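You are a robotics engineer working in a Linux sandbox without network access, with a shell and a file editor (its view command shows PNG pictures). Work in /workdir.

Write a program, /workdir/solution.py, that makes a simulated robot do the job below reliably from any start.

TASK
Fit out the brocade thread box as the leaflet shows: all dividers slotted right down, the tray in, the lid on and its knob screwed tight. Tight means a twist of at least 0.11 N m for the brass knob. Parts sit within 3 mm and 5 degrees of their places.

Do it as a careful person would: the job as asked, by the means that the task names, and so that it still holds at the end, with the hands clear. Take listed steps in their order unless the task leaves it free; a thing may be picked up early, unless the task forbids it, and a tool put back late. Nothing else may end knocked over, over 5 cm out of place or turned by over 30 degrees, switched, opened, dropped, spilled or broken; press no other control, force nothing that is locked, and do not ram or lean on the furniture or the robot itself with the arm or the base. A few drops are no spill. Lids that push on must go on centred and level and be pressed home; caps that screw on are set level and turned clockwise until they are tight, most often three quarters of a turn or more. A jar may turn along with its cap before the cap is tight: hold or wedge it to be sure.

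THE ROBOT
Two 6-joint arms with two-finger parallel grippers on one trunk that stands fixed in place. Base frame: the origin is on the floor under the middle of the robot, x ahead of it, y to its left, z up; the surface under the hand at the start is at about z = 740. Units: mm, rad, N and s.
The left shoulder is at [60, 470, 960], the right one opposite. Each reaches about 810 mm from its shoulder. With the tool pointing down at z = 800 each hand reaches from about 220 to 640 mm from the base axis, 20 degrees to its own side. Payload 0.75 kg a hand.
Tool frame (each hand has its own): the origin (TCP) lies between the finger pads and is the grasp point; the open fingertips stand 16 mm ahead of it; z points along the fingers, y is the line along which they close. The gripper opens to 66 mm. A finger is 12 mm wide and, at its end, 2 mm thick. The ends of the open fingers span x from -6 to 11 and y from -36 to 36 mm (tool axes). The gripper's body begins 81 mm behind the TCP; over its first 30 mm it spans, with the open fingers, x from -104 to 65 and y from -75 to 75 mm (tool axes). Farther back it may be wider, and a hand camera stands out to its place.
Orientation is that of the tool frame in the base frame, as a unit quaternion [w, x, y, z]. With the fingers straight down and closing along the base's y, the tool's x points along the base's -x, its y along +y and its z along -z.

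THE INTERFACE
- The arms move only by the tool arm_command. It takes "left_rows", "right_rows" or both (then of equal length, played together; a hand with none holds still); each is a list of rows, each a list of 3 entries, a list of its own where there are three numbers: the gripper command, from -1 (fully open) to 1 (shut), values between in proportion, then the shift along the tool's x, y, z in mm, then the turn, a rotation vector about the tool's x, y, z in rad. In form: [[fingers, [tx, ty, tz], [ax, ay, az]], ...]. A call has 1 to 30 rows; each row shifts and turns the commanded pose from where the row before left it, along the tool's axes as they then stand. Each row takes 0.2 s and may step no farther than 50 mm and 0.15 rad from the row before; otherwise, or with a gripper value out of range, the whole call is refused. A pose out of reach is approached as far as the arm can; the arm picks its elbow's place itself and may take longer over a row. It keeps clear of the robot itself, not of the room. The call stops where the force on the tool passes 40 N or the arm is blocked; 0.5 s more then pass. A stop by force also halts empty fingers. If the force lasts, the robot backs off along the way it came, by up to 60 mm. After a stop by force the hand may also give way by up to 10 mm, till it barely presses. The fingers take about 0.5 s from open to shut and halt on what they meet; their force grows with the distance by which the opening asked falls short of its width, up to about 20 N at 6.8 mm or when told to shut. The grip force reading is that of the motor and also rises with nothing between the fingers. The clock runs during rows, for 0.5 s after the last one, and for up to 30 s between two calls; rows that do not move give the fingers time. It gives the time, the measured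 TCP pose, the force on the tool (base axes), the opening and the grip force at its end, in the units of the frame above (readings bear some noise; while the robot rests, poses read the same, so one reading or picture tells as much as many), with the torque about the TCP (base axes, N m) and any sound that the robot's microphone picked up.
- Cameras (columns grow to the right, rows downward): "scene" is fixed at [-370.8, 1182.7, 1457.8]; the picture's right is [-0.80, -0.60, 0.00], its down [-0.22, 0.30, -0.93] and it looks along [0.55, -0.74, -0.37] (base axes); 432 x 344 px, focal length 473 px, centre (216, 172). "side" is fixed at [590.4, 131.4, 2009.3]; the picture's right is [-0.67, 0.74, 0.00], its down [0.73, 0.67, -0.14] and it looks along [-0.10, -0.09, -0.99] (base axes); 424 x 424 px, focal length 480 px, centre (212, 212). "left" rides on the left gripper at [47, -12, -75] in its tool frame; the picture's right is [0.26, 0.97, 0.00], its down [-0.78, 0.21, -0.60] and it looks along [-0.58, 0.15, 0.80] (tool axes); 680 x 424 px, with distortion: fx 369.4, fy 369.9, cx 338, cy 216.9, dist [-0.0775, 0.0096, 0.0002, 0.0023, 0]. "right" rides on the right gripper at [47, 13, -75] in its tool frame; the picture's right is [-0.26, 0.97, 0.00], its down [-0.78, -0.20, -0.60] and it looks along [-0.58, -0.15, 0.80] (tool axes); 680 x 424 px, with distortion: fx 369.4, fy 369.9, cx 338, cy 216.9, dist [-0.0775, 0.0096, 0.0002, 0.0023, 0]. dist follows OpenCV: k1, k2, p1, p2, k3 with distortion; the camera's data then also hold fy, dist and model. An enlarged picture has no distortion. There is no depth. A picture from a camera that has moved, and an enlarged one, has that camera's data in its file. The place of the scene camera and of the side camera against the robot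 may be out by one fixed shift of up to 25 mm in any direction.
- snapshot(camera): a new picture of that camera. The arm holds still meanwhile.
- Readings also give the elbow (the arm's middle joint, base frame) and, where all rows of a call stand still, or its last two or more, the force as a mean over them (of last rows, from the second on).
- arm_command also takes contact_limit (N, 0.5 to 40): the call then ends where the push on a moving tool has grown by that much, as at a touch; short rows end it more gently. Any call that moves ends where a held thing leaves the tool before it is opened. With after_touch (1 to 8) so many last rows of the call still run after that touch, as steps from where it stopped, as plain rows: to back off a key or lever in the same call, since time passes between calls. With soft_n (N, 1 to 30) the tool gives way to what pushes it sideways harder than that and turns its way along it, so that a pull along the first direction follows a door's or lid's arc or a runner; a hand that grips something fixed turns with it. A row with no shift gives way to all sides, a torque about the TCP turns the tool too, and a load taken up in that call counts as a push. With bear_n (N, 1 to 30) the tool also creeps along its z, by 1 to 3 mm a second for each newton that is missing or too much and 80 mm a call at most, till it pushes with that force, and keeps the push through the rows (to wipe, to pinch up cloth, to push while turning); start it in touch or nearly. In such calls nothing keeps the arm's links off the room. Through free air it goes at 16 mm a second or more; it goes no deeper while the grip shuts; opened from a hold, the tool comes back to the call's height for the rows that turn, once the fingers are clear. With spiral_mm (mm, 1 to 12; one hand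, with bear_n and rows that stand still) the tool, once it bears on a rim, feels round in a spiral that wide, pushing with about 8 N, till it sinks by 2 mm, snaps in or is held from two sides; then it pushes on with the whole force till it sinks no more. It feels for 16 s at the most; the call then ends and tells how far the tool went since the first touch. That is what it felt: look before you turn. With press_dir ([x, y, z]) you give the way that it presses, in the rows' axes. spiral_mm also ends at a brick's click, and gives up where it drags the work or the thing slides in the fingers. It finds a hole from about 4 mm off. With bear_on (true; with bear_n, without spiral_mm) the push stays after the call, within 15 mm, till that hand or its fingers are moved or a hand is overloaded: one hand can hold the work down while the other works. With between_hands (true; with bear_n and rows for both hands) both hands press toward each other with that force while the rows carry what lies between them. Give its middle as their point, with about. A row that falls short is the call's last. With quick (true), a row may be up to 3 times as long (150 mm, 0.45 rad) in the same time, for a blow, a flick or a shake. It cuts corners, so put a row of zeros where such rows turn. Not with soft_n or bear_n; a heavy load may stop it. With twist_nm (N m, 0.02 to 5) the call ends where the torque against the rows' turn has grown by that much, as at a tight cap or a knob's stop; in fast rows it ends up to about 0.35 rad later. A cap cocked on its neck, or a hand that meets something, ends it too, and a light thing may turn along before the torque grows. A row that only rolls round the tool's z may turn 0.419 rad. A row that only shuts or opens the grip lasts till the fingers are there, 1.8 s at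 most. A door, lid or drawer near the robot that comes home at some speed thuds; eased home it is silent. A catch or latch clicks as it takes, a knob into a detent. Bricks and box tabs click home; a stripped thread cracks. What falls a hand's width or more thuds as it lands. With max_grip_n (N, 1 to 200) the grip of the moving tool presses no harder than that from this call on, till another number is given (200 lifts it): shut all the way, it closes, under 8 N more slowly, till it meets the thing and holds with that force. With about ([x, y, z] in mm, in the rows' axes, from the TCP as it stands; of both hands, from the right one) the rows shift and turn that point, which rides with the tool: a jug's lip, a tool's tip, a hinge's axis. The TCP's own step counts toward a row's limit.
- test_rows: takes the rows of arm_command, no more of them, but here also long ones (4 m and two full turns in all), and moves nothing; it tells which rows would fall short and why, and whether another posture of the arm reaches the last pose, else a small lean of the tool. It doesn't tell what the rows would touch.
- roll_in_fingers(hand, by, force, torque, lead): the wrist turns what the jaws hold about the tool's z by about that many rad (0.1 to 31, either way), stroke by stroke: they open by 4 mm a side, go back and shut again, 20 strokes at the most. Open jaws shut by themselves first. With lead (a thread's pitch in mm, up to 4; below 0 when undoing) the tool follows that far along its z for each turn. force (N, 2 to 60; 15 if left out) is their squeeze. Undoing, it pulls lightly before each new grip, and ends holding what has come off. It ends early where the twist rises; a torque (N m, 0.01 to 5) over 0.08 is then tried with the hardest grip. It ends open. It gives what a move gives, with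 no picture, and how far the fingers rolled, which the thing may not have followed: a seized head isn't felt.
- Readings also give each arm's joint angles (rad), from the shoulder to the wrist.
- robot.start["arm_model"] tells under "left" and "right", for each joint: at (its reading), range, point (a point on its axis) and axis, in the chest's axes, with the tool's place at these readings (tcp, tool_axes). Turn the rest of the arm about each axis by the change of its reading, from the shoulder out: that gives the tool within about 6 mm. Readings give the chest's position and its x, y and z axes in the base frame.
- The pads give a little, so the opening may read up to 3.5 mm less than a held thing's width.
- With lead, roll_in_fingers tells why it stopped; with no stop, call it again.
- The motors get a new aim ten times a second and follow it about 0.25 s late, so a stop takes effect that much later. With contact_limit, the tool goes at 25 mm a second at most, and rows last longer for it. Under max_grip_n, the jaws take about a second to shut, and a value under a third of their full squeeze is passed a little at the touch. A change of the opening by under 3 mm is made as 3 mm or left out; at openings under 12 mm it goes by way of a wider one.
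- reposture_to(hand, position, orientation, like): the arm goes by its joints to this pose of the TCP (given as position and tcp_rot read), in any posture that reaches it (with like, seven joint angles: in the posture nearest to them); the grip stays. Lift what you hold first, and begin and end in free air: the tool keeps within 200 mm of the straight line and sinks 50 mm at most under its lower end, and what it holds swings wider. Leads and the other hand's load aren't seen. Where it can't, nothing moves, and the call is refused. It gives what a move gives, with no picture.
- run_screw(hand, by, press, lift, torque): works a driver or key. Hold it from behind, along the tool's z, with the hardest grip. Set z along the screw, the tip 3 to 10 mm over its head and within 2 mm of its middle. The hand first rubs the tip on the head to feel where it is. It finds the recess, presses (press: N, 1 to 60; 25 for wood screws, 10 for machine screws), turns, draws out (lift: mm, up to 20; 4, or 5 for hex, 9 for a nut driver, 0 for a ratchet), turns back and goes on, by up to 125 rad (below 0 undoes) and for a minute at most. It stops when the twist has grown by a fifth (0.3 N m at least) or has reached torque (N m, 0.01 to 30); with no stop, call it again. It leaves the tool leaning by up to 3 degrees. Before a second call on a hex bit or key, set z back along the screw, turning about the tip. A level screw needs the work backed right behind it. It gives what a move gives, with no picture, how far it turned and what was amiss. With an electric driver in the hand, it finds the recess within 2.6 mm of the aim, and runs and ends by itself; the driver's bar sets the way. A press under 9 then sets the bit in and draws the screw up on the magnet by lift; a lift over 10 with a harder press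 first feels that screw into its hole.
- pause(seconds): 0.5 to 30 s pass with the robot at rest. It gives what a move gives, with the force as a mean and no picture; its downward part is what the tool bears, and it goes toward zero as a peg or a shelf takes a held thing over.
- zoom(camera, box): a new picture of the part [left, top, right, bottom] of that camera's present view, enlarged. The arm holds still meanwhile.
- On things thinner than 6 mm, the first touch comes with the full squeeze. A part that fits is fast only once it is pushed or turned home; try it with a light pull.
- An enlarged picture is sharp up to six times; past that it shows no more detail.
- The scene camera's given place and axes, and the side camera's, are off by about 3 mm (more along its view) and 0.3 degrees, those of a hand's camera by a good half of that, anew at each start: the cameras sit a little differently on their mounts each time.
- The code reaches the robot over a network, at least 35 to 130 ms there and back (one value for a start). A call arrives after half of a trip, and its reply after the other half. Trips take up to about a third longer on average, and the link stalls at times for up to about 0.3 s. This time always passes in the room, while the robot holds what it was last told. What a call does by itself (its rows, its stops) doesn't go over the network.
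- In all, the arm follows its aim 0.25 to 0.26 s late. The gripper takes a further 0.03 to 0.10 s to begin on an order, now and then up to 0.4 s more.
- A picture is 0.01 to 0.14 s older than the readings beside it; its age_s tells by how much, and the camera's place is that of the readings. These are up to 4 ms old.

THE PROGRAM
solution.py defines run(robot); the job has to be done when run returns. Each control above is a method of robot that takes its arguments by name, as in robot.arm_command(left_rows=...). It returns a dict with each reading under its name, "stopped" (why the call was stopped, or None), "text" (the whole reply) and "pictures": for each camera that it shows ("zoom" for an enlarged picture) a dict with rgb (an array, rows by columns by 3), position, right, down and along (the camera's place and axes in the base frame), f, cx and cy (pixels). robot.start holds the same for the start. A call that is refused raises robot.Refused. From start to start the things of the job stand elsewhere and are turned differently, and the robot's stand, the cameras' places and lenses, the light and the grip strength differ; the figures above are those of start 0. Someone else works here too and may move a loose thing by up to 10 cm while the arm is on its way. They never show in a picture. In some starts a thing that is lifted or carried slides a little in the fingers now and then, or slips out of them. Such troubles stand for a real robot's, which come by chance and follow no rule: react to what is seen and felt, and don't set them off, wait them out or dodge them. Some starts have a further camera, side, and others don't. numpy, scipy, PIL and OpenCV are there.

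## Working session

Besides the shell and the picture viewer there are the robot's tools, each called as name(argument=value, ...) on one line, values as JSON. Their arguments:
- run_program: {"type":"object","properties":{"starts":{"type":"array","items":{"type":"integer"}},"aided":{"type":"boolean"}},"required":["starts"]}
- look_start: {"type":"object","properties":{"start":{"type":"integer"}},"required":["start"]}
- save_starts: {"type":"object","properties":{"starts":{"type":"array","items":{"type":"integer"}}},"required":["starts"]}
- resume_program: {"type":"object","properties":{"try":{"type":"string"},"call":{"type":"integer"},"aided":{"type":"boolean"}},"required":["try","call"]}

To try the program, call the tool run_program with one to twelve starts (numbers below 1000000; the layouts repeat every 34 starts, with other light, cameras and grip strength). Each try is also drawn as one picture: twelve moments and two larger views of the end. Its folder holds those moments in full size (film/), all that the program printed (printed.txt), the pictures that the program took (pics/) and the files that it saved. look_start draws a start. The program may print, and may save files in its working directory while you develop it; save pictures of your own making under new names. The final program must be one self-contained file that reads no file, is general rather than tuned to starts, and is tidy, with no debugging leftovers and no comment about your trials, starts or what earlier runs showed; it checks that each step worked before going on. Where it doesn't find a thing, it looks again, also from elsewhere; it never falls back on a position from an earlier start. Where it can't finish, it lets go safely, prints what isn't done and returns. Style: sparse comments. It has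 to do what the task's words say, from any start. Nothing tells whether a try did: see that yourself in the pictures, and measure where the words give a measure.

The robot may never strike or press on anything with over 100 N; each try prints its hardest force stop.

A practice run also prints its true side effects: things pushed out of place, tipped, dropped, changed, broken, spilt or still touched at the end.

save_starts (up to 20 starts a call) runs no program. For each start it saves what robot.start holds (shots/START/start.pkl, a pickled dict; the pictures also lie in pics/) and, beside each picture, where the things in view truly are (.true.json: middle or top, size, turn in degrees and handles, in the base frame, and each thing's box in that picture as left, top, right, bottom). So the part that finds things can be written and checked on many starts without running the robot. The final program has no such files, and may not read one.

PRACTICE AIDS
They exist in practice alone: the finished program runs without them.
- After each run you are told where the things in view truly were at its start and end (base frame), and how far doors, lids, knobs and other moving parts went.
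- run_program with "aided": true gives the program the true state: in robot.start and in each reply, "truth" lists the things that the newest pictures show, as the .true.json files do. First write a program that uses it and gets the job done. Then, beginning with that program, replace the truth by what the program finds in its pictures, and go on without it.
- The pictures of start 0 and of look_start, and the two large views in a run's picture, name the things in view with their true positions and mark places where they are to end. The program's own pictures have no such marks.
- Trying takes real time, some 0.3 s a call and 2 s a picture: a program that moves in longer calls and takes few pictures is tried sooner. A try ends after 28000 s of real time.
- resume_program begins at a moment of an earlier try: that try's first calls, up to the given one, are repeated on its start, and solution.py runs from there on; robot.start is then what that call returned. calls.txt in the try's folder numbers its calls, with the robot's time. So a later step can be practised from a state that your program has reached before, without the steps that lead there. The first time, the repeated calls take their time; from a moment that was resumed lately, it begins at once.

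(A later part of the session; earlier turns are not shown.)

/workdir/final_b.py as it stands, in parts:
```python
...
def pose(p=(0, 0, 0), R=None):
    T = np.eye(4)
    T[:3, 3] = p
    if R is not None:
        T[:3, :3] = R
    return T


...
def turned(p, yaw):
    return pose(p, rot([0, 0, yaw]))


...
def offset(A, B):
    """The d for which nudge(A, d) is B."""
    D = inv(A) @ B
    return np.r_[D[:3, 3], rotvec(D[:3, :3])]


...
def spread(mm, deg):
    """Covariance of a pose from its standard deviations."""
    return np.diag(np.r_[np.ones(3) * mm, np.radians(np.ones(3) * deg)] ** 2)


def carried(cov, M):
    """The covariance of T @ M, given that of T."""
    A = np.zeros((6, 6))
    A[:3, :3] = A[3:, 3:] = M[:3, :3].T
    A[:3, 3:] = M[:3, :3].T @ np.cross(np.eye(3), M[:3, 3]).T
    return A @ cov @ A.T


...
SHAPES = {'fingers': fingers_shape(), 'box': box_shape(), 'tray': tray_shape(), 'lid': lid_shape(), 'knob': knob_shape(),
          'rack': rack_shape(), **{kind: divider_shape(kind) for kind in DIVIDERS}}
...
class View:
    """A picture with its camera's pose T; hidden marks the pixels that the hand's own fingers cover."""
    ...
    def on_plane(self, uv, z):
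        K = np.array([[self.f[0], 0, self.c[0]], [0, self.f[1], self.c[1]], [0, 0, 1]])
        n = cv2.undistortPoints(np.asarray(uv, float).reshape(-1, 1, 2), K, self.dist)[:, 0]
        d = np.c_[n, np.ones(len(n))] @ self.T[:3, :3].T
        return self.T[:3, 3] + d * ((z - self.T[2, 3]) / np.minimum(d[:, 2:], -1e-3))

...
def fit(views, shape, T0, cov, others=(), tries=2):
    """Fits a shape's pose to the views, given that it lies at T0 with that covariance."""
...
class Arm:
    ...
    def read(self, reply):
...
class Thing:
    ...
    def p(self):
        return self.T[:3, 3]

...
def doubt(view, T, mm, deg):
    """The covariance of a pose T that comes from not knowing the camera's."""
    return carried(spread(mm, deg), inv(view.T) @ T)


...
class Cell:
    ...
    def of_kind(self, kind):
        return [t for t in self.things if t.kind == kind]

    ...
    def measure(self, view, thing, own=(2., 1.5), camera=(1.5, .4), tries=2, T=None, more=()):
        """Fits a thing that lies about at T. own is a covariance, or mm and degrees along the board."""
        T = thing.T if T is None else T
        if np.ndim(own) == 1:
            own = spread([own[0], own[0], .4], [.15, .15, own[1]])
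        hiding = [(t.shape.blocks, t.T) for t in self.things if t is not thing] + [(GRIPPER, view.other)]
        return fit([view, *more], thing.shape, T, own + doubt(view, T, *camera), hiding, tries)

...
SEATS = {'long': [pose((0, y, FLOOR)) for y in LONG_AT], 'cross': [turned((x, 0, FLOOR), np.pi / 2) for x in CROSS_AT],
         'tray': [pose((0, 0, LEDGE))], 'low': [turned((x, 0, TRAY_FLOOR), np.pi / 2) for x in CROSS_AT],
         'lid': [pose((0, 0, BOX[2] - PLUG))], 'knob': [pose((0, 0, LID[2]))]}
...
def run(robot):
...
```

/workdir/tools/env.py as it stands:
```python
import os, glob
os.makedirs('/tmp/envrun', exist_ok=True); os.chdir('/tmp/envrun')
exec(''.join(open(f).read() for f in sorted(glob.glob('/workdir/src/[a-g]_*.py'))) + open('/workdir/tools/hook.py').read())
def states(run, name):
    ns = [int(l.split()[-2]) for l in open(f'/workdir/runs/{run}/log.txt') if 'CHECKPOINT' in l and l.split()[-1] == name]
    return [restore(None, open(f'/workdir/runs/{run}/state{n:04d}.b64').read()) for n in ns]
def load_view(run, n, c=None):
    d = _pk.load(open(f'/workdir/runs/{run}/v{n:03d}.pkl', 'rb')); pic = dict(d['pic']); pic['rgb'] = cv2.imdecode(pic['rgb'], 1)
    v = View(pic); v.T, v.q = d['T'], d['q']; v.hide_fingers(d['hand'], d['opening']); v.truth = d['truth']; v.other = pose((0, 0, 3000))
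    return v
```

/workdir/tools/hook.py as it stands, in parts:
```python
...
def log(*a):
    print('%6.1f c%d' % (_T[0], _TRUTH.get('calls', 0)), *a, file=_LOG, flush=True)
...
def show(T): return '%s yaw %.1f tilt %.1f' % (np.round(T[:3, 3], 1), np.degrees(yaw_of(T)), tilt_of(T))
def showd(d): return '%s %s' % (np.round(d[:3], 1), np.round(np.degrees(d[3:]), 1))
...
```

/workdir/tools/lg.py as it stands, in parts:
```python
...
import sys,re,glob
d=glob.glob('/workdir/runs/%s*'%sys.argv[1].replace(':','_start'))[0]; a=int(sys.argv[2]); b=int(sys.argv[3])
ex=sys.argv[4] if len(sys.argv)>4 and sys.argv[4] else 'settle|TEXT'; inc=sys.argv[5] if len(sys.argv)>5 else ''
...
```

```bash
cd /workdir && sed -n 316,510p solution.py; sed -n 775,935p solution.py; sed -n 1064,1094p solution.py
```

```text
class View:
    """A picture with its camera's pose T; hidden marks the pixels that the hand's own fingers cover."""

    def __init__(self, pic):
        self.rgb = np.asarray(pic['rgb'], np.float32)
        self.h, self.w = self.rgb.shape[:2]
        self.f = np.array([pic['f'], pic.get('fy', pic['f'])], float)
        self.c = np.array([pic['cx'], pic['cy']], float) - .5
        self.dist = np.array(pic.get('dist', np.zeros(5)), float)
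        self.T = pose(pic['position'], square([pic['right'], pic['down'], pic['along']]))
        self.hidden = np.zeros((self.h, self.w), np.uint8)
        self.smooth = cv2.GaussianBlur(self.rgb, (0, 0), .7)
        self.light = np.percentile(self.rgb[::4, ::4].mean(2), 85)
        self.maps = {}

    def hide_fingers(self, hand, opening):
        for outline in (OPEN_FINGERS if opening > 8 else ()) + (SHUT_FINGERS if opening < 60 else ()):
            corners = np.array(outline) * [100 if hand == 'left' else -100, 100]
            cv2.fillPoly(self.hidden, [np.int32(self.pixels(np.c_[corners, np.full(len(corners), 100.)]))], 1)

    def pixels(self, C):
        """Pixels of points given in the camera's frame."""
        n = np.clip(C[..., :2] / np.maximum(C[..., 2:], 1.), -1.8, 1.8)
        if self.dist.any():
            k1, k2, p1, p2, k3 = self.dist
            x, y = n[..., 0], n[..., 1]
            r = x * x + y * y
            n = np.stack([x * k + 2 * p1 * x * y + p2 * (r + 2 * x * x), y * k + p1 * (r + 2 * y * y) + 2 * p2 * x * y], -1)
        return n * self.f + self.c

    def project(self, P):
        return self.pixels(apply(inv(self.T), P))

    def on_plane(self, uv, z):
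        K = np.array([[self.f[0], 0, self.c[0]], [0, self.f[1], self.c[1]], [0, 0, 1]])
        n = cv2.undistortPoints(np.asarray(uv, float).reshape(-1, 1, 2), K, self.dist)[:, 0]
        d = np.c_[n, np.ones(len(n))] @ self.T[:3, :3].T
        return self.T[:3, 3] + d * ((z - self.T[2, 3]) / np.minimum(d[:, 2:], -1e-3))

    def clear(self, uv, margin=3):
        x, y = np.round(uv[..., 0]).astype(int), np.round(uv[..., 1]).astype(int)
        ok = (x >= margin) & (x < self.w - margin) & (y >= margin) & (y < self.h - margin)
        return ok & (self.hidden[np.clip(y, 0, self.h - 1), np.clip(x, 0, self.w - 1)] == 0)


def blocked(eye, P, blocks, slack=.4):
    """Which of the points P lie behind one of the blocks, seen from eye."""
    d = eye - P
    d = np.where(np.abs(d) < 1e-9, 1e-9, d)[:, None]
    a, b = (blocks[:, 0] + slack - P[:, None]) / d, (blocks[:, 1] - slack - P[:, None]) / d
    near, far = np.minimum(a, b).max(2), np.maximum(a, b).min(2)
    return ((near < far) & (far > 0) & (near < 1)).any(1)


def showing(shape, eye):
    """Which of a shape's edge points show from an eye in its frame, and how squarely their two faces look at it."""
    look = unit(eye - shape.points)
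    c1, c2 = (shape.n1 * look).sum(1), (shape.n2 * look).sum(1)
    ok = (np.maximum(c1, c2) > 0) & (np.abs((shape.tangents * look).sum(1)) < .97)
    if not shape.creases:
        ok &= np.minimum(c1, c2) <= 0
    return ok & ~blocked(eye, shape.points, shape.blocks), c1, c2


class Edges:
    """The edge points of a shape at pose T that a view should show; others are (blocks, pose) that may hide them."""

    def __init__(self, view, shape, T, others=()):
        ok, c1, c2 = showing(shape, apply(inv(T), view.T[:3, 3]))
        M = inv(view.T) @ T
        C = apply(M, shape.points)
        ok &= (C[:, 2] > 20) & view.clear(view.pixels(C))
        for blocks, U in others:
            ok &= ~blocked(apply(inv(U), view.T[:3, 3]), apply(inv(U) @ T, shape.points), blocks)
        P, c1, c2 = shape.points[ok], c1[ok], c2[ok]
        self.view, self.points, self.weights, self.dark = view, P, shape.weights[ok], shape.dark

        def px(Q):
            return view.pixels(apply(M, Q))
        self.uv = px(P)
        self.along = unit(px(P + .1 * shape.tangents[ok]) - self.uv)
        normal = self.along[:, ::-1] * [1, -1]
        # Normals point toward the first face if it shows, else toward the part.
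        toward = np.where((c1 > 0)[:, None], shape.into[ok], -shape.n1[ok])
        self.normal = normal * np.where((normal * (px(P + .1 * toward) - self.uv)).sum(1) < 0, -1, 1)[:, None]
        crease = (c1 > 0) & (c2 > 0)
        self.keys = np.where(crease[:, None], shape.keys[ok], shape.hues[ok])
        self.weights = self.weights * np.where(crease & ~shape.keys[ok].any(1), shape.creases, 1.)
        moves = [np.broadcast_to(e, P.shape) for e in np.eye(3)] + [np.cross(e, P) for e in np.eye(3)]
        self.J = np.stack([((px(P + 1e-3 * m) - self.uv) * self.normal).sum(1) * 1e3 for m in moves], 1)

    def profiles(self, reach):
        """Edge strength along each normal, -reach to reach pixels: on a scale up to 1, and as plain slope."""
        steps = np.arange(-reach - 1, reach + 2)
        at = (self.uv[:, None] + steps[:, None] * self.normal[:, None]).astype(np.float32)
        line = 0
        for k in (-3, -1.5, 0, 1.5, 3):
            m = at + (k * self.along[:, None]).astype(np.float32)
            line = line + cv2.remap(self.view.smooth, m[..., 0], m[..., 1], cv2.INTER_LINEAR, borderMode=cv2.BORDER_REPLICATE) / 5
        slope = line[:, 2:] - line[:, :-2]
        g = slope / (line[:, 1:-1] + 25)
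        size = np.linalg.norm(g, axis=2)
        lean = (g * self.keys[:, None]).sum(2)
        size = np.where(self.keys.any(1)[:, None], np.clip(4 * lean, 0, size), size)
        size *= self.view.clear(at[:, 1:-1], 1)
        strength = size ** 2 / (size ** 2 + .12 ** 2)
        if self.dark:
            # A glint or the pattern on a dark part has more dark beyond it; its outline has not.
            gray = np.pad(line.mean(2), ((0, 0), (3, 0)), 'edge')
            beyond = np.minimum(np.minimum(gray[:, :-5], gray[:, 1:-4]), gray[:, 2:-3])
            strength *= np.clip(beyond / self.view.light * 3 - .8, 0, 1)
        return strength, np.linalg.norm(slope, axis=2) * (size > .06)


class Fit:
    def __init__(self, T, cov, score=0., count=0, shown=0):
        self.T, self.cov, self.score, self.count, self.shown = T, cov, score, count, shown

    def good(self, score=.5, count=40):
        return self.score >= score and self.count >= count


def peaks(slope):
    """Local maxima of the profiles, with their fractional offsets."""
    a, b, c = slope[:, :-2], slope[:, 1:-1], slope[:, 2:]
    top = (b > a) & (b >= c) & (b > 0)
    fraction = np.clip(.5 * (a - c) / np.minimum(a - 2 * b + c, -1e-6), -.5, .5)
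    return np.pad(top, ((0, 0), (1, 1))), np.pad(fraction, ((0, 0), (1, 1)))


def vote(sets, centre, cov, rng):
    """The pose step, drawn from about centre, that puts most edge points on edges."""
    J = np.vstack([e.J for e in sets])
    w = np.concatenate([e.weights for e in sets])
    reach = int(np.clip(np.percentile(np.abs(J @ centre) + 3 * np.sqrt(((J @ cov) * J).sum(1)), 90), 5, 70))
    got = [e.profiles(reach) for e in sets]
    marks = np.pad(np.vstack([s * peaks(p)[0] for s, p in got]), ((0, 0), (12, 12)))
    rows, info = np.arange(len(J)), np.linalg.inv(cov)
    mean, now = centre, cov
    for _ in range(9):
        blur = float(np.clip(.35 * np.median(np.sqrt(((J @ now) * J).sum(1))), .9, 5))
        field = marks.copy()
        for k in range(1, int(2.5 * blur) + 1):
            near = np.exp(-.5 * (k / blur) ** 2) * marks
            field[:, k:] = np.maximum(field[:, k:], near[:, :-k])
            field[:, :-k] = np.maximum(field[:, :-k], near[:, k:])
        D = mean + rng.standard_normal((700, 6)) @ np.linalg.cholesky(now).T
        at = np.clip(np.rint(D @ J.T).astype(int) + reach + 12, 0, field.shape[1] - 1)
        score = field[rows, at] @ w / w.sum() - .002 * (((D - centre) @ info) * (D - centre)).sum(1)
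        best = D[np.argsort(-score)[:35]]
        mean, now = best.mean(0), 1.3 * np.cov(best.T) + .05 * now
    return mean


def fit(views, shape, T0, cov, others=(), tries=2):
    """Fits a shape's pose to the views, given that it lies at T0 with that covariance."""
    rng = np.random.default_rng(0)
    best, info = Fit(T0, cov), np.linalg.inv(cov)

    def edges(T):
        sets = [Edges(v, shape, T, others) for v in views]
        return [e for e in sets if len(e.uv)]
    for _ in range(tries):
        T = T0
        for scale in (1., .15):
            sets = edges(T)
            if sum(len(e.uv) for e in sets) < 12:
                return best
            T = nudge(T, vote(sets, np.zeros(6), cov * scale, rng))
        result = None
        for gate in (3., 2., 1.5, 1.2, 1.2):
            sets = edges(T)
            if not sets:
                break
            J = np.vstack([e.J for e in sets])
            w = np.concatenate([e.weights for e in sets])
            strength, slope = (np.vstack(x) for x in zip(*[e.profiles(5) for e in sets]))
            top, frac = peaks(slope)
            where = np.arange(-5, 6) + frac
            scale = np.concatenate([np.full(len(e.uv), np.clip(e.view.f[0] / 900, 1, 1.6)) for e in sets])[:, None]
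            merit = top * strength * np.exp(-.5 * (where / (gate * scale)) ** 2)
            rows, k = np.arange(len(J)), merit.argmax(1)
            miss, merit = where[rows, k], merit[rows, k]
            W = w * merit / 1.5 ** 2
            H = (J.T * W) @ J + info
            T = nudge(T, np.linalg.solve(H, J.T @ (W * miss) + info @ offset(T, T0)))
            result = Fit(T, np.linalg.inv(H), float(w @ merit / w.sum()), int((merit > .3).sum()), len(merit))
        if result and result.score > best.score:
            best = result
        if best.score > .75:
            break
    return best


            T = pose(inward * max(self.stretch(T) - REACH + margin, 0)) @ T
        return T

    def read(self, reply):
        w, x, y, z = reply[self.name + '_tcp_rot']
        T = pose(reply[self.name + '_position'], Rotation.from_quat([x, y, z, w]).as_matrix())
        coarse = np.array(reply[self.name + '_joint angles'], float)[JOINTS]
        q = self.solve(T, coarse)
        self.q = coarse if q is None else q
        self.opening, self.force = reply[self.name + '_opening'], np.array(reply[self.name + '_force'])
        self.twist = reply[self.name + '_ft_torque'][2]

    def rebase(self):
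        """Takes the present pose as the commanded one, after a call that the robot has cut short or steered itself."""
        self.goal, self.aim = self.q, self.chain(self.q)[0]

    def rows(self, rows, **options):
        grip = 1 - 2 * self.width / OPEN
        rows = [[grip, np.asarray(d[:3], float).tolist(), np.asarray(d[3:], float).tolist()] for d in rows]
        reply = self.robot.arm_command(**{self.name + '_rows': rows}, **options)
        self.read(reply)
        if self.load and not self.holds(self.load):
            self.load = None
            self.rebase()
            raise Slipped(f'a part slipped out of the {self.name} hand')
        return reply

    def holds(self, width):
        return -min(.65 * width, 3.6) < self.opening - width < 2

    def follow(self, path, **options):
        """Runs through these joint readings, one a row. Returns why it was stopped, if it was."""
        poses = [self.aim]
        for q in path:
            A, B = poses[-1], self.chain(q - self.droop)[0]
            d = offset(A, B)
            n = int(max(np.linalg.norm(d[:3]) / 49, np.linalg.norm(d[3:]) / .148)) + 1
            poses += [between(A, B, (i + 1) / n) for i in range(n)]
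        rows = [offset(A, B) for A, B in zip(poses, poses[1:])]
        self.goal, self.aim = path[-1], poses[-1]
        for i in range(0, len(rows), 30):
            stopped = self.rows(rows[i:i + 30], **options)['stopped']
            if stopped:
                self.rebase()
                return stopped
        return None

    def travel(self, *poses):
        """Goes through free air, by the joints, by way of these poses."""
        path = [self.goal]
        for T in poses:
            a, b = path[-1], self.joints(T)
            if b is None:
                raise Trouble(f'the {self.name} arm has no posture for a pose')
            marks = [self.chain(a + s * (b - a))[0] for s in np.linspace(0, 1, 9)]
            steps = np.array([offset(A, B) for A, B in zip(marks, marks[1:])])
            shift, turn = np.linalg.norm(steps.reshape(-1, 2, 3), axis=2).max(0)
            n = int(8 * max(shift / 32, turn / .11)) + 2
            s = np.arange(1, n + 1) / n
            path += [a + t * (b - a) for t in s - np.sin(2 * np.pi * s) / 20]
        stopped = self.follow(path[1:] + path[-1:])
        if stopped:
            raise Trouble(f'the {self.name} arm was stopped: {stopped}')

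    def line(self, T, pace):
        A = self.tool(self.goal)
        d = offset(A, T)
        n = int(max(np.linalg.norm(d[:3]), 200 * np.linalg.norm(d[3:])) / pace) + 1
        path = [self.goal]
        for i in range(n):
            path.append(self.joints(between(A, T, (i + 1) / n), path[-1]))
            if path[-1] is None:
                raise Trouble(f'a pose is beyond the reach of the {self.name} arm')
        return path[1:]

    def glide(self, T, pace=10., shake=1., rest=8, **options):
        """Goes straight to T. A tremble about as large as the joints' friction keeps them from lagging."""
        path = self.line(T, pace)
        sizes = np.r_[np.full(len(path), shake), np.linspace(1.2, .7, rest) * shake]
        path += path[-1:] * rest
        sizes *= (-1) ** (np.arange(len(sizes))[::-1] // 2)
        path = [q + FRICTION * size for q, size in zip(path, sizes)] + path[-1:]
        return self.follow(path, **options)

    def settle(self, T, pace=10., within=(1., 1., 2., .5, .5, .5), tries=3, frame=None):
        """Glides to T and learns how far the joints droop there, till the frame is within so many mm and degrees.

        Returns False if the hand has come down on something."""
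        frame = pose(T[:3, 3]) if frame is None else frame
        for i in range(tries):
            if self.glide(T, pace, 1.2) or self.force[2] > TOUCH:
                return False
            miss = offset(frame, self.T @ inv(T) @ frame)
            good = (np.abs(np.r_[miss[:3], np.degrees(miss[3:])]) < within).all()
            self.droop = self.droop + (self.q - self.goal) * (.25 if good else (.75, .5, .35)[min(i, 2)])
            if good:
                break
        return True

    def rub(self, force, shift=(0, 0, 0), rows=8, **options):
        """Bears straight down with that force while the tool is shifted."""
        R = self.aim[:3, :3]
        self.rows([np.r_[R.T @ shift / rows, 0, 0, 0]] * rows, bear_n=force, press_dir=(-R[2]).tolist(), **options)
        self.rebase()

    def roll(self, angle, rate=.4, sink=0., **options):
        """Turns the tool about its own axis, clockwise for fingers that point down. Returns why it was stopped."""
        n = int(abs(angle) / rate) + 1
        stopped = self.rows([[0, 0, sink / n, 0, 0, angle / n]] * n, **options)['stopped']
        self.goal, self.aim = self.goal - np.eye(6)[5] * self.side * angle, nudge(self.aim, [0, 0, sink, 0, 0, angle])
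        if stopped or 'bear_n' in options:
            self.rebase()
        return stopped

    def wind(self, angle):
        """Rolls the wrist to that angle from its middle."""
        self.roll(self.side * self.goal[5] + angle)

    def grip(self, width, gentle=False):
        options = {'max_grip_n': 5 if gentle else 200} if gentle != self.gentle else {}
        self.width, self.load, self.gentle = width, None, gentle
        self.rows([np.zeros(6)], **options)

    def look(self, points=None):
        """A picture from this hand once it has come to rest, enlarged about the points if there are any."""
        reply = self.robot.pause(seconds=.6)
        for arm in (self, self.mate):
            arm.read(reply)
        if points is None:
            return self.view(self.robot.snapshot(camera=self.name))
        uv = self.lens.pixels(apply(inv(self.camera(self.q)), points))
        size = np.array([self.lens.w, self.lens.h])
        half = size / 2 * np.clip(((uv.max(0) - uv.min(0) + 30) / size).max(), .2, 1)
        middle = np.clip((uv.max(0) + uv.min(0)) / 2, half, size - half)
        return self.view(self.robot.zoom(camera=self.name, box=np.r_[middle - half, middle + half].tolist()))

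    def view(self, reply):
        view = View(next(iter(reply['pictures'].values())))
        view.q, view.T, view.other = self.q, self.camera(self.q), self.mate.T
        view.hide_fingers(self.name, self.opening)
        return view

    def find_mount(self, views):
        """Learns from the fingertips in its pictures how the camera truly sits on the hand."""
        views = [copy(v) for v in views]
        for v in views:
            v.T, v.hidden = self.mount, np.zeros_like(v.hidden)
        found = fit(views, SHAPES['fingers'], pose(), carried(spread(2., .17), inv(self.mount)), tries=3)
        if found.good(.5):
            self.mount = inv(found.T) @ self.mount

    def viewpoint(self, target, azimuth, elevation, distance, roll=0.):
        """The tool pose from which the camera sees the target between the fingertips; azimuth is that of the sight line."""
        R = pointing(azimuth, np.radians(67) - elevation) @ rot([self.side * .12, 0, 0])
        ray = rot([0, 0, azimuth]) @ [np.cos(elevation), 0, -np.sin(elevation)]
        R = rot(ray * roll) @ R
        return pose(target - distance * ray - R @ self.mount[:3, 3], R)

    def bearing(self, p):
        return np.arctan2(p[1] - self.shoulder[1], p[0] - self.shoulder[0])

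        return level(T, RAIL[2] / 2 if thing.kind in DIVIDERS else top)

    def rise(self, arm, z=CLEAR):
        T = arm.tool(arm.goal)
        if T[2, 3] < z - 1:
            arm.glide(arm.drawn_in(raised(T, z - T[2, 3])), 25, 0, 0)

    def park(self, *arms):
        for arm in arms:
            T = pose(arm.shoulder + [230, -40 * arm.side, 90], pointing(0))
            if np.linalg.norm(arm.T[:3, 3] - T[:3, 3]) > 30:
                self.rise(arm)
                arm.travel(T)

    def survey(self, arm, aim, turn=0., distance=520., steep=62., points=None):
        """A picture of the board about that point."""
        self.park(arm.mate)
        self.rise(arm)
        p = np.r_[aim[:2], BOARD_TOP if points is None else points[:, 2].mean()]
        poses = [arm.viewpoint(p, arm.bearing(p) + np.radians(turn), np.radians(steep - i), distance) for i in range(0, 25, 6)]
        arm.travel(next((T for T in poses if arm.stretch(T) < REACH - 5 and arm.can(T)), arm.drawn_in(poses[2])))
        return arm.look(points)

    def measure(self, view, thing, own=(2., 1.5), camera=(1.5, .4), tries=2, T=None, more=()):
        """Fits a thing that lies about at T. own is a covariance, or mm and degrees along the board."""
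        T = thing.T if T is None else T
        if np.ndim(own) == 1:
            own = spread([own[0], own[0], .4], [.15, .15, own[1]])
        hiding = [(t.shape.blocks, t.T) for t in self.things if t is not thing] + [(GRIPPER, view.other)]
        return fit([view, *more], thing.shape, T, own + doubt(view, T, *camera), hiding, tries)
```

```bash
cd /workdir && cat > tools/leanfit.py <<'EOF'
import sys
exec(open('/workdir/tools/env.py').read())
import re
def one(run):
    L = open(f'/workdir/runs/{run}/log.txt').read().split('\n')
    cs = states(run, 'lid')
    if not cs: return
    c = cs[0]
    i = [i for i, l in enumerate(L) if 'CHECKPOINT' in l and l.endswith(' lid')][0]
    n = int([m[1] for l in L[:i] for m in [re.search(r'fit v(\d+) low', l)] if m][-1])
    v = load_view(run, n)
    out = []
    for card in sorted(c.of_kind('low'), key=lambda t: t.p[1]):
        own = carried(spread([1, .5, .3], [5, .3, 2]), pose((0, 0, -11)))
        f = c.measure(v, card, own, (.3, .1), 4)
        d = np.degrees(offset(card.T, f.T)[3:])
        tr = min([a for a in v.truth if a['name'].startswith('low')], key=lambda a: np.linalg.norm(a['centre'] - card.middle))
        out.append('%5.1f+-%.1f y%4.1f (%d) %.2f/%3d' % (d[0], np.degrees(f.cov[3, 3] ** .5), d[2], tr['tilt'], f.score, f.count))
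    print(run[-12:], n, ' | '.join(out), flush=True)
for a in sys.argv[1:]:
    for d in sorted(glob.glob('/workdir/runs/%s*' % a)):
        try: one(d.split('/')[-1])
        except Exception as e: print(d, repr(e))
EOF
python3 tools/leanfit.py 079 080
```

```text
079_start177 89  -0.5+-0.7 y-0.1 (0) 0.94/111 |  -0.7+-1.0 y 0.3 (0) 0.73/ 90 |  -0.9+-1.3 y-0.3 (0) 0.60/ 70
079_start178 91  -1.3+-0.7 y 0.5 (0) 0.93/ 94 |   2.5+-1.0 y 0.2 (3) 0.74/ 77 |   3.6+-1.5 y 0.4 (6) 0.56/ 60
079_start179 89   1.2+-0.7 y-0.1 (0) 0.93/105 |  -1.1+-1.0 y 0.2 (0) 0.76/ 95 |  -1.3+-1.3 y-0.4 (0) 0.57/ 65
079_start180 96  -0.8+-0.7 y-0.5 (0) 0.96/110 |  -0.7+-1.0 y-0.8 (0) 0.80/ 96 |  -0.9+-1.4 y-0.3 (0) 0.60/ 72
079_start181 89   0.3+-0.7 y 0.7 (1) 0.95/108 |   0.1+-1.0 y 1.2 (1) 0.72/ 84 |  -1.0+-1.4 y 0.7 (0) 0.55/ 66
079_start182 93   0.8+-0.7 y-0.3 (0) 0.92/107 |  -0.7+-1.0 y-0.6 (0) 0.74/ 88 |  -1.2+-1.4 y-0.1 (0) 0.56/ 71
079_start184 109  -1.1+-0.7 y-0.4 (1) 0.96/ 95 |  -0.2+-0.9 y-0.4 (0) 0.74/ 73 |  -0.1+-1.0 y-0.6 (1) 0.95/ 93
079_start185 95  -0.9+-0.7 y-0.4 (0) 0.95/ 94 |  -0.2+-1.0 y 0.2 (0) 0.69/ 71 |  -0.6+-1.0 y 0.1 (0) 0.86/ 84
079_start186 91  -0.8+-0.7 y-0.5 (0) 0.95/ 97 |  -1.0+-1.0 y-0.4 (0) 0.74/ 83 |  -1.1+-1.3 y-0.2 (0) 0.55/ 58
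079_start187 91   0.9+-0.7 y-0.8 (0) 0.94/ 99 |  -1.0+-1.0 y 0.0 (0) 0.74/ 83 |  -0.8+-1.3 y-0.1 (0) 0.57/ 60
080_start176 91   0.4+-0.7 y-0.1 (1) 0.90/ 97 |  -0.6+-1.0 y-0.1 (0) 0.73/ 80 |  -1.1+-1.3 y-0.3 (0) 0.61/ 65
080_start183 91   0.9+-0.7 y-0.4 (0) 0.95/ 96 |  -0.6+-1.0 y 0.1 (0) 0.75/ 79 |  -2.8+-1.3 y 0.2 (2) 0.55/ 62
080_start188 91   1.0+-0.7 y-0.6 (0) 0.90/ 94 |  -1.5+-1.2 y-1.1 (1) 0.56/ 63 |  -1.8+-1.2 y-0.3 (0) 0.63/ 67
080_start190 91   0.9+-0.7 y-0.7 (0) 0.94/ 97 |  -2.1+-0.9 y-0.0 (1) 0.74/ 80 |  -1.2+-1.3 y 0.4 (0) 0.51/ 55
080_start191 91  -1.8+-0.7 y 0.2 (1) 0.88/ 94 |  -1.3+-1.0 y 0.1 (0) 0.70/ 76 |  -1.3+-1.3 y-0.2 (0) 0.62/ 70
080_start192 109  -1.9+-0.7 y 0.3 (1) 0.95/ 96 |  -1.0+-1.0 y-0.3 (0) 0.75/ 80 |  -0.7+-1.3 y 0.1 (0) 0.58/ 58
080_start193 91  -1.0+-0.7 y-0.3 (0) 0.93/110 |  -0.8+-1.0 y 0.5 (0) 0.74/ 92 |  -1.3+-1.4 y-0.6 (0) 0.56/ 69
080_start194 93  -0.9+-0.7 y-0.1 (0) 0.93/104 |  -0.6+-1.0 y 0.0 (0) 0.75/ 84 |  -1.2+-1.4 y-0.0 (0) 0.52/ 58
080_start195 102   0.8+-0.7 y-0.4 (0) 0.92/ 92 |  -0.5+-1.0 y-0.7 (0) 0.68/ 72 |  -3.5+-1.0 y-0.2 (2) 0.81/ 81
080_start196 91   0.8+-0.7 y-0.7 (0) 0.94/101 |  -0.6+-1.0 y 0.1 (0) 0.76/ 83 |  -0.9+-1.3 y 0.2 (0) 0.55/ 64
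080_start197 93  -0.9+-0.7 y-0.1 (0) 0.95/108 |  -0.8+-0.9 y-0.5 (0) 0.79/ 94 |  -0.9+-1.4 y-0.3 (0) 0.57/ 67
```

View /workdir/runs/079_start178/v091.jpg

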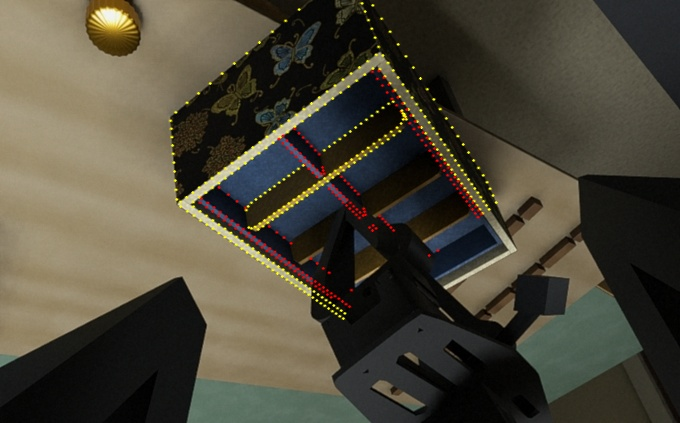

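View /workdir/runs/082_start1018/pics/562_zoom.png

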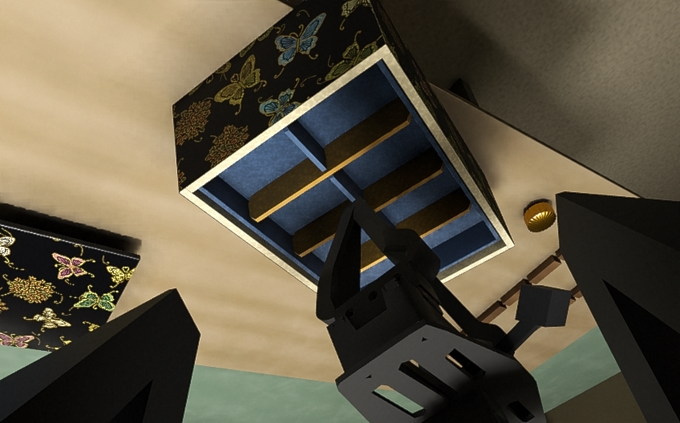

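```bash
cd /workdir && cat > tools/lean1018.py <<'EOF'
import sys, json
exec(open('/workdir/tools/env.py').read())
def load(run, name):
    j = json.load(open(f'/workdir/runs/{run}/pics/{name}.json')); 
    j['rgb'] = cv2.imread(f'/workdir/runs/{run}/pics/{name}.png')[:, :, ::-1]
    return j
j = load('082_start1018', '562_zoom'); print({k: v for k, v in j.items() if k != 'rgb'})
v = View(j)
best = None
for yaw in np.radians(np.arange(-140, -80, 6)):
    c = v.on_plane([(346, 218)], 746 + 78)[0]
    f = fit([v], SHAPES['box'], turned((c[0], c[1], 746), yaw), spread([8, 8, 8], [3, 3, 4]), tries=3)
    if best is None or f.score > best.score: best = f
B = best.T; print('box', best.score, show(B))
hide = [(SHAPES['box'].blocks, B)]
t = fit([v], SHAPES['tray'], B @ SEATS['tray'][0], spread([.7, .7, .4], [.15, .15, .3]), hide); print('tray', t.score, showd(offset(B @ SEATS['tray'][0], t.T)))
hide.append((SHAPES['tray'].blocks, t.T))
for s in SEATS['low']:
    T = t.T @ s
    f = fit([v], SHAPES['low'], T, carried(spread([1, .5, .3], [5, .3, 2]), pose((0, 0, -11))) + doubt(v, T, .3, .1), hide, 4)
    print(show(T), showd(offset(T, f.T)), f.score, f.count)
EOF
python3 tools/lean1018.py
```

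```text
{'position': [216.0, -181.5, 1097.6], 'right': [-0.6352, 0.7309, 0.2496], 'down': [0.4907, 0.1325, 0.8612], 'along': [0.5963, 0.6696, -0.4428], 'f': 591.6, 'cx': 379.9, 'cy': 368.7, 'age_s': 0.021}
box 0.7224498223972712 [407.3  68.7 760.3] yaw -108.8 tilt 2.8
tray 0.38555000696702363 [-1.   1.4  0.2] [-0.1  0.1 -0.1]
[423.9 111.2 809.8] yaw -18.9 tilt 2.9 [0.4 0.3 0.1] [ 1.1  0.  -0.1] 0.5566413132381216 60
[408.7  66.8 807.5] yaw -18.9 tilt 2.9 [-0.2  0.5  0.3] [0.7 0.  0.1] 0.7823410074280921 83
[393.5  22.4 805.2] yaw -18.9 tilt 2.9 [-0.3  0.6  0.2] [0.7 0.  0.1] 0.9534483937981056 97
```

```bash
cd /workdir && sed -n '/def over_lid/,$p' src/f_hands.py; cat exp_jerk.py; python3 tools/leanstat.py 070
```

```text
    def over_lid(self, arm, p):
        """The upright pose, at the wrist's present angle, in which the hand holds a knob that stands at p."""
        return pinch(p + NECK * UP, yaw_of(arm.tool(arm.goal)) + np.pi, 0, 0.)

    def true_up(self, arm, knob, lid):
        """Stands the knob on the lid and pinches it crosswise, which leaves it upright and in the middle of the hand."""
        spot = apply(lid.T, LID[2] * UP) + 36 * unit((arm.shoulder - lid.p) * [1, 1, 0])
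        arm.wind(0.)
        T = self.over_lid(arm, spot)
        arm.settle(raised(T, 24), 10, (2, 2, 3, 1, 1, 2), 2)
        arm.settle(raised(T, 7), 6, (1, 1, 1.5, .5, .5, 2))
        arm.glide(raised(T, -4), 1.5)
        tell(self, arm, 'stood')  #dev
        for angle in (0., np.pi / 2):
            self.let_go(arm, knob, lid, inv(lid.T) @ turned(np.r_[knob.p[:2], spot[2]], 0))
            arm.wind(angle)
            arm.settle(self.over_lid(arm, knob.p), 3, (.7, .7, 1, .5, .5, 2), 4)
            arm.grip(0)
            log('pinch', arm.opening, showd(offset(self.over_lid(arm, knob.p), arm.T)))  #dev
            self.take_hold(arm, knob)
        arm.glide(raised(arm.T, 25), 5, 0, 0)

    def find_stud(self, arm, lid, deg=1.):
        """Measures the lid with the hand's own camera, at four angles of the wrist."""
        arm.settle(arm.drawn_in(self.over_lid(arm, lid.p + 90 * UP), 0), 10, (2, 2, 3, 1, 1, 2), 2)
        views = []
        for angle in (2.4, .8, -.8, -2.4):
            arm.wind(angle)
            views.append(arm.look())
        found = self.measure(views[0], lid, (2.5, deg), (1., .2), 4, more=views[1:])
        if found.good(.35, 40):
            self.box.put(turned(np.r_[found.T[:2, 3], lid.p[2]], yaw_of(found.T)) @ inv(lid.rel))

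    def tug(self, arm, knob, lid, lift):
        """Lifts the knob a little and tells from the lid's pattern what share of that way the lid has stayed behind."""
        before = arm.look()
        z0 = arm.T[2, 3]  #dev
        arm.glide(raised(arm.T, lift), 1.5)
        after = arm.look()
        a, b = (view.smooth.mean(2).astype(np.uint8) for view in (before, after))
        mask = 1 - cv2.dilate(before.hidden, np.ones((25, 25), np.uint8))
        cv2.circle(mask, np.int32(after.project(apply(knob.T, 12 * UP))).tolist(), 90, 0, -1)
        spots = cv2.goodFeaturesToTrack(a, 200, .05, 8, mask=mask)
        if spots is None:
            return 1.
        spots = spots[:, 0]
        P = before.on_plane(spots, lid.p[2] + LID[2])
        flow, due = cv2.calcOpticalFlowPyrLK(a, b, spots, None)[0] - spots, after.project(P) - spots
        on_lid = (np.abs(apply(inv(lid.T), P)[:, :2]) < LID[:2] / 2 - 5).all(1)
        shares = ((flow * due).sum(1) / (due * due).sum(1))[on_lid]
        log('tug', len(shares), 'lift %.1f' % (arm.T[2, 3] - z0), np.percentile(shares, [10, 50, 90]), arm.force)  #dev
        return np.median(shares) if len(shares) else 1.

    def start_thread(self, arm, knob, lid):
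        """Lowers the knob over the stud and turns it, till a light pull shows that the thread has caught."""
        for attempt in range(14):
            if attempt % 2 == 0:
                self.true_up(arm, knob, lid)
                self.find_stud(arm, lid)
            aside = rot([0, 0, 2.4 * attempt]) @ [1.2 * (attempt > 2), 0, LID[2]]
            T = self.over_lid(arm, apply(lid.T, aside))
            T = pose(apply(T, (0, 0, TIPS + NECK)) - apply(T, knob.rel[:3, 3])) @ T
            arm.settle(raised(T, STUD + 12), 6, (.7, .7, 1.5, .5, .5, 2))
            arm.settle(raised(T, STUD + 4), 2, (.4, .4, 1.5, .5, .5, 2), 6)
            tell(self, arm, 'over')  #dev
            arm.glide(raised(T, 3), 1.5, rest=4)
            tell(self, arm, 'down')  #dev
            T = about(apply(T, knob.rel[:3, 3]), -1.6 * UP) @ T
            arm.glide(raised(T, 3), 14, rest=4)
            tell(self, arm, 'turned')  #dev
            behind = self.tug(arm, knob, lid, 6)
            if behind > .25:
                behind = self.tug(arm, knob, lid, 4)
            if behind < .5:
                arm.glide(raised(T, 5), 1.5)
                return
            arm.glide(raised(T, STUD + 12), 4, rest=2)
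        raise Lost('the knob does not start on its stud')

    def screw_on(self, arm, knob, lid, seat):
        """Sets the knob on its stud, unless it was left there, runs it down in strokes and tightens it."""
        if knob.carrier is arm:
            self.start_thread(arm, knob, lid)
        else:
            self.find_stud(arm, lid)
            knob.put(lid.T @ seat)
        tell(self, arm, 'caught'); leans(self, 'caught')  #dev
        p = np.r_[knob.p[:2], lid.p[2] + LID[2] + 1]
        self.let_go(arm, knob, lid, seat)
        for _ in range(16):
            self.rewind(arm, p)
            self.clasp(arm)
            snug = arm.roll(2 * WRIST, .2, 1., twist_nm=.06)
            log('stroke', bool(snug), arm.opening, arm.twist, arm.force, np.round(arm.T[:3, 3] - p, 1))  #dev
            self.unclasp(arm, 1. if snug else BEAR + 1)
            if snug and self.tighten(arm, p):
                # The box may have turned along with the knob.
                self.find_stud(arm, lid, 5.)
                return self.leave(arm)
        raise Lost('the knob does not get tight')

    def rewind(self, arm, p):
        """Turns the open hand back about the knob at p."""
        arm.wind(-WRIST)
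        arm.settle(self.over_lid(arm, p), 5, (1, 1, 1.5, .5, .5, 2), 5)

    def clasp(self, arm):
        """Grips the knob and bears down on it; softly at first, since a jolt tips the low dividers."""
        arm.grip(0, gentle=True)
        arm.grip(0)
        if not arm.holds(KNOB[0]):
            raise Lost('the knob has come off its stud')
        arm.roll(0., sink=BEAR)

    def unclasp(self, arm, ease):
        arm.width = KNOB[0] + 11
        arm.roll(0., sink=-ease)

    def tighten(self, arm, p):
        """Turns a snug knob in small steps; true if the twist has risen far enough over that of the empty hand."""
        self.rewind(arm, p)
        idle = []
        for _ in range(3):
            arm.roll(.1)
            idle.append(arm.twist)
        self.clasp(arm)
        twists, tight = [], False
        while len(twists) < 24 and not tight:
            arm.roll(.05, sink=.2)
            twists.append(arm.twist - max(np.median(idle), .02))
            tight = sum(t > TIGHT for t in twists) > 1 or sum(t > FIRM for t in twists) > 5
        log('tighten', idle, np.round(twists, 2))  #dev
        self.unclasp(arm, BEAR + .2 * len(twists))
        return tight

    def set_down(self, arm, part, T):
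        """Stands a part on the board at T."""
        self.approach(arm, raised(T, 40) @ inv(part.rel))
        self.bring(part, raised(T, 8), 8, (2, 2, 2, 1, 1, 2))
        arm.rub(2.)
        self.let_go(arm, part, self.rack, inv(self.rack.T) @ turned(np.r_[part.p[:2], T[2, 3]], yaw_of(part.T)))
        part.resting = True
        self.leave(arm)

    def push(self, arm, point, T, force, shift=(0, 0, 0)):
        """Bears down on a point with the shut fingertips and slides it by that shift; T turns the hand."""
        T = pose(point - apply(T, (3, 0, TIPS))) @ T
        self.approach(arm, raised(T, 50))
        arm.grip(0)
        arm.settle(raised(T, 5), 6)
        arm.rub(force)
        arm.rub(force, shift, 12)
        log('pushed', showd(offset(T, arm.T)), arm.force)  #dev
        self.leave(arm)

    def drag(self, arm, thing, grasp, width, path):
        """Pinches a wall or a rail of that width and slides the thing through the poses of the path."""
        T = thing.T @ grasp
        self.approach(arm, raised(T, 45))
        arm.grip(width + 17)
        if not (arm.settle(raised(T, 24)) and arm.settle(T, 6, (1.5, 1.5, 1.5, 1, 1, 1))):
            raise Trouble(f'something is in the way over the {thing.kind}')
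        arm.grip(0)
        log('pinched', thing.kind, arm.opening, showd(offset(T, arm.T)), arm.force)  #dev
        if arm.opening > 1:
            hold = inv(arm.T) @ thing.T
            for U in path:
                arm.glide(raised(U @ inv(hold), -1), 6, rest=4 if U is path[-1] else 0)
            T = arm.T @ hold
            log('dragged', show(T), 'aim', show(path[-1]), arm.opening, arm.force)  #dev
            thing.put(turned(np.r_[T[:2, 3], thing.p[2]], yaw_of(T)))
        arm.grip(width + 17)
        self.leave(arm)
def lows(c, s):
    t = c.robot.snapshot(camera='scene').get('truth') or []
    x = sorted([(a['centre'][1], a['tilt'], a['yaw']) for a in t if a['name'].startswith('low')])
    b = [(a['centre'][:2], a['yaw']) for a in t if a['name'].startswith('brocade thread')]
    log('EV', s, [a[1] for a in x], [int(round(wrap(a[2] - b[0][1] - 90, 180))) for a in x], b)
def main(robot):
    c = restore(robot, STATE)
    rng = np.random.default_rng(1)
    lid = c.lid
    arm = min(c.arms, key=lambda a: a.strain(np.array([pinch(lid.p + 16 * UP, a.bearing(lid.p), 0, 0.)]), 30)[0])
    c.park(arm.mate)
    p = apply(lid.T, (0, 0, LID[2] + 1))
    c.approach(arm, pinch(p + 60 * UP, arm.bearing(lid.p), 0, 0.))
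    c.find_stud(arm, lid)
    p = apply(lid.T, (0, 0, LID[2] + 1))
    lows(c, 'start')
    arm.wind(0.)
    arm.grip(0)
    spot = p + 50 * unit((arm.shoulder - lid.p) * [1, 1, 0])
    T = pinch(spot, yaw_of(arm.tool(arm.goal)) + np.pi, 0, 0.)
    arm.settle(raised(T, 40), 10); arm.settle(raised(T, 7), 6)
    for i in range(20):
        arm.glide(raised(T, -5), 1.5); f = arm.force[2]
        arm.glide(raised(T, 6), 3, rest=0)
        lows(c, 'press %.1f' % f)
    arm.glide(raised(T, 40), 10)
    arm.grip(KNOB[0] + 11)
    arm.settle(c.over_lid(arm, p + 30 * UP), 10)
    for i in range(20):
        arm.wind(rng.uniform(-2, 2))
        arm.settle(c.over_lid(arm, p + np.r_[rng.normal(size=2) * .7, 0]), 5, (1, 1, 1.5, .5, .5, 2), 2)
        arm.grip(0); o = arm.opening
        arm.grip(KNOB[0] + 11)
        lows(c, 'grip %.1f' % o)
    for i in range(12):
        arm.wind(0.)
        arm.settle(c.over_lid(arm, p), 5, (1, 1, 1.5, .5, .5, 2), 2)
        arm.grip(0)
        arm.roll(-2.5, .12)
        lows(c, 'undo')
        s = arm.roll(5., .3, 3., twist_nm=.06)
        arm.grip(KNOB[0] + 11)
        lows(c, 'snug %s' % bool(s))
074_start169 [] [] -> [] [] ('344.0, 18.0', '-114.0') ('345.0, 17.0', '-115.0') ['-0.15 [0.1 0.1 0.7] [ 2.3 -1.5']
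077_start169 [] [] -> [] [] ('345.0, 18.0', '-114.0') ('345.0, 16.0', '-116.0') ['-0.13 [ 1.5 -1.5 0. ] [ 2.7 -1']
078_start169 [] [] -> [] [] ('345.0, 19.0', '-114.0') ('346.0, 18.0', '-115.0') ['-0.09 [-0.2 1.1 2. ] [ 1.5 -1.']
079_start177 [0, 0, 0] [0, 0, 0] -> [0, 0, 0] [0, 0, 0] ('337.0, -1.0', '-116.0') ('339.0, 0.0', '-117.0') ['-0.07 [0. 2.2 0.9] [ 1.9 1.9 2']
079_start178 [0, 3, 5] [0, 0, 0] -> [0, 3, 4] [0, 0, 0] ('351.0, 6.0', '-106.0') ('352.0, 6.0', '-108.0') ['-0.16 [0.4 1. 1.2] [ 1. 2.3 22']
079_start179 [0, 0, 0] [0, 1, 0] -> [0, 0, 0] [0, 0, 0] ('347.0, -6.0', '-117.0') ('348.0, -6.0', '-126.0') ['-0.18 [ 2.1 -3.7 0.1] [ 1.5 -0']
079_start180 [0, 0, 0] [0, 0, 0] -> [0, 0, 0] [0, 0, 0] ('343.0, 3.0', '-116.0') ('345.0, 2.0', '-117.0') ['-0.12 [0.8 2.6 5.1] [ 1. 3.1 2']
079_start181 [1, 1, 0] [0, 0, 0] -> [1, 0, 0] [0, 0, 0] ('380.0, 21.0', '-113.0') ('380.0, 20.0', '-115.0') ['-0.08 [1.3 0.6 1.3] [ 2.2 -1.4']
079_start182 [0, 0, 0] [0, 0, 0] -> [0, 0, 3] [0, 0, 0] ('367.0, 15.0', '-113.0') ('368.0, 14.0', '-114.0') ['-0.17 [ 0.9 -0.2 0.8] [ 1.5 -1']
079_start184 [0, 0, 4] [0, 0, 0] -> [0, 0, 3] [0, 0, 0] ('381.0, 86.0', '-89.0') ('381.0, 87.0', '-91.0') ['-0.13 [ 1.6 -1.4 0.2] [ 3.1 -0']
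079_start185 [0, 0, 0] [0, 0, 0] -> [0, 0, 0] [0, 0, 0] ('399.0, 56.0', '-92.0') ('400.0, 55.0', '-93.0') ['-0.1 [ 0.9 -1.7 -0.1] [ 1. -1.']
079_start186 [0, 0, 0] [0, 0, 0] -> [0, 0, 0] [0, 0, 0] ('390.0, 39.0', '-108.0') ('391.0, 39.0', '-110.0') ['-0.11 [ 0.1 -1.4 1.9] [ 2.9 -1']
079_start187 [0, 0, 0] [0, 0, 0] -> [0, 0, 0] [0, 0, 0] ('389.0, 36.0', '-109.0') ('389.0, 36.0', '-109.0') ['-0.15 [ 1.9 -2.6 1.2] [ 0. -2.']
080_start176 [1, 0, 0] [0, 0, 0] -> [1, 0, 0] [0, 0, 0] ('361.0, 15.0', '-107.0') ('363.0, 13.0', '-108.0') ['-0.21 [-0.3 1.3 0.3] [ 1. -0.7']
080_start183 [0, 0, 1] [0, 0, 0] -> [0, 2, 0] [0, 0, 0] ('395.0, 37.0', '-107.0') ('396.0, 38.0', '-106.0') ['-0.16 [ 1. -0.9 0.1] [-0.3 -1.']
080_start188 [0, 0, 0] [0, 0, 0] -> [0, 0, 0] [0, 0, 0] ('363.0, 35.0', '-99.0') ('365.0, 33.0', '-100.0') ['-0.12 [ 1.8 -1.6 2.2] [ 1.3 -2']
080_start190 [0, 1, 0] [0, 0, 0] -> [0, 1, 0] [0, 0, 0] ('402.0, 60.0', '-109.0') ('403.0, 58.0', '-111.0') ['-0.17 [-1.7 1.3 0.6] [ 2.3 -1.']
080_start191 [0, 0, 0] [0, 0, 0] -> [0, 0, 0] [0, 0, 0] ('365.0, 9.0', '-106.0') ('367.0, 10.0', '-107.0') ['-0.11 [-1.1 -1.1 1.1] [ 1.1 1.']
080_start192 [0, 0, 0] [0, 0, 0] -> [0, 0, 0] [0, 0, 0] ('364.0, 11.0', '-105.0') ('366.0, 12.0', '-108.0') ['-0.12 [1.7 3.5 0.2] [ 0.7 1.5 ']
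080_start193 [0, 0, 0] [0, 0, 0] -> [0, 0, 0] [0, 0, 0] ('335.0, -3.0', '-115.0') ('336.0, -3.0', '-116.0') ['-0.13 [1.7 3.4 0.5] [ 0.7 1.3 ']
080_start194 [0, 0, 0] [0, 0, 0] -> [0, 0, 0] [0, 0, 0] ('350.0, -5.0', '-112.0') ('352.0, -7.0', '-113.0') ['-0.08 [ 1.3 -2.5 2.2] [ 1.9 -1']
080_start195 [0, 0, 2] [0, 0, 0] -> [0, 0, 2] [0, 0, 0] ('408.0, 41.0', '-90.0') ('409.0, 39.0', '-92.0') ['-0.11 [0.2 0.3 1. ] [ 3.1 -3.2']
080_start196 [0, 0, 0] [0, 0, 0] -> [0, 0, 0] [0, 0, 0] ('379.0, 42.0', '-109.0') ('380.0, 39.0', '-112.0') ['-0.11 [ 0.9 -2. 2.1] [ 0.8 -1.']
080_start197 [0, 0, 0] [0, 0, 0] -> [0, 2, 0] [0, 0, 0] ('341.0, 17.0', '-113.0') ('342.0, 17.0', '-113.0') ['-0.08 [0.7 1.8 0.5] [ 0.7 1.7 ']
```

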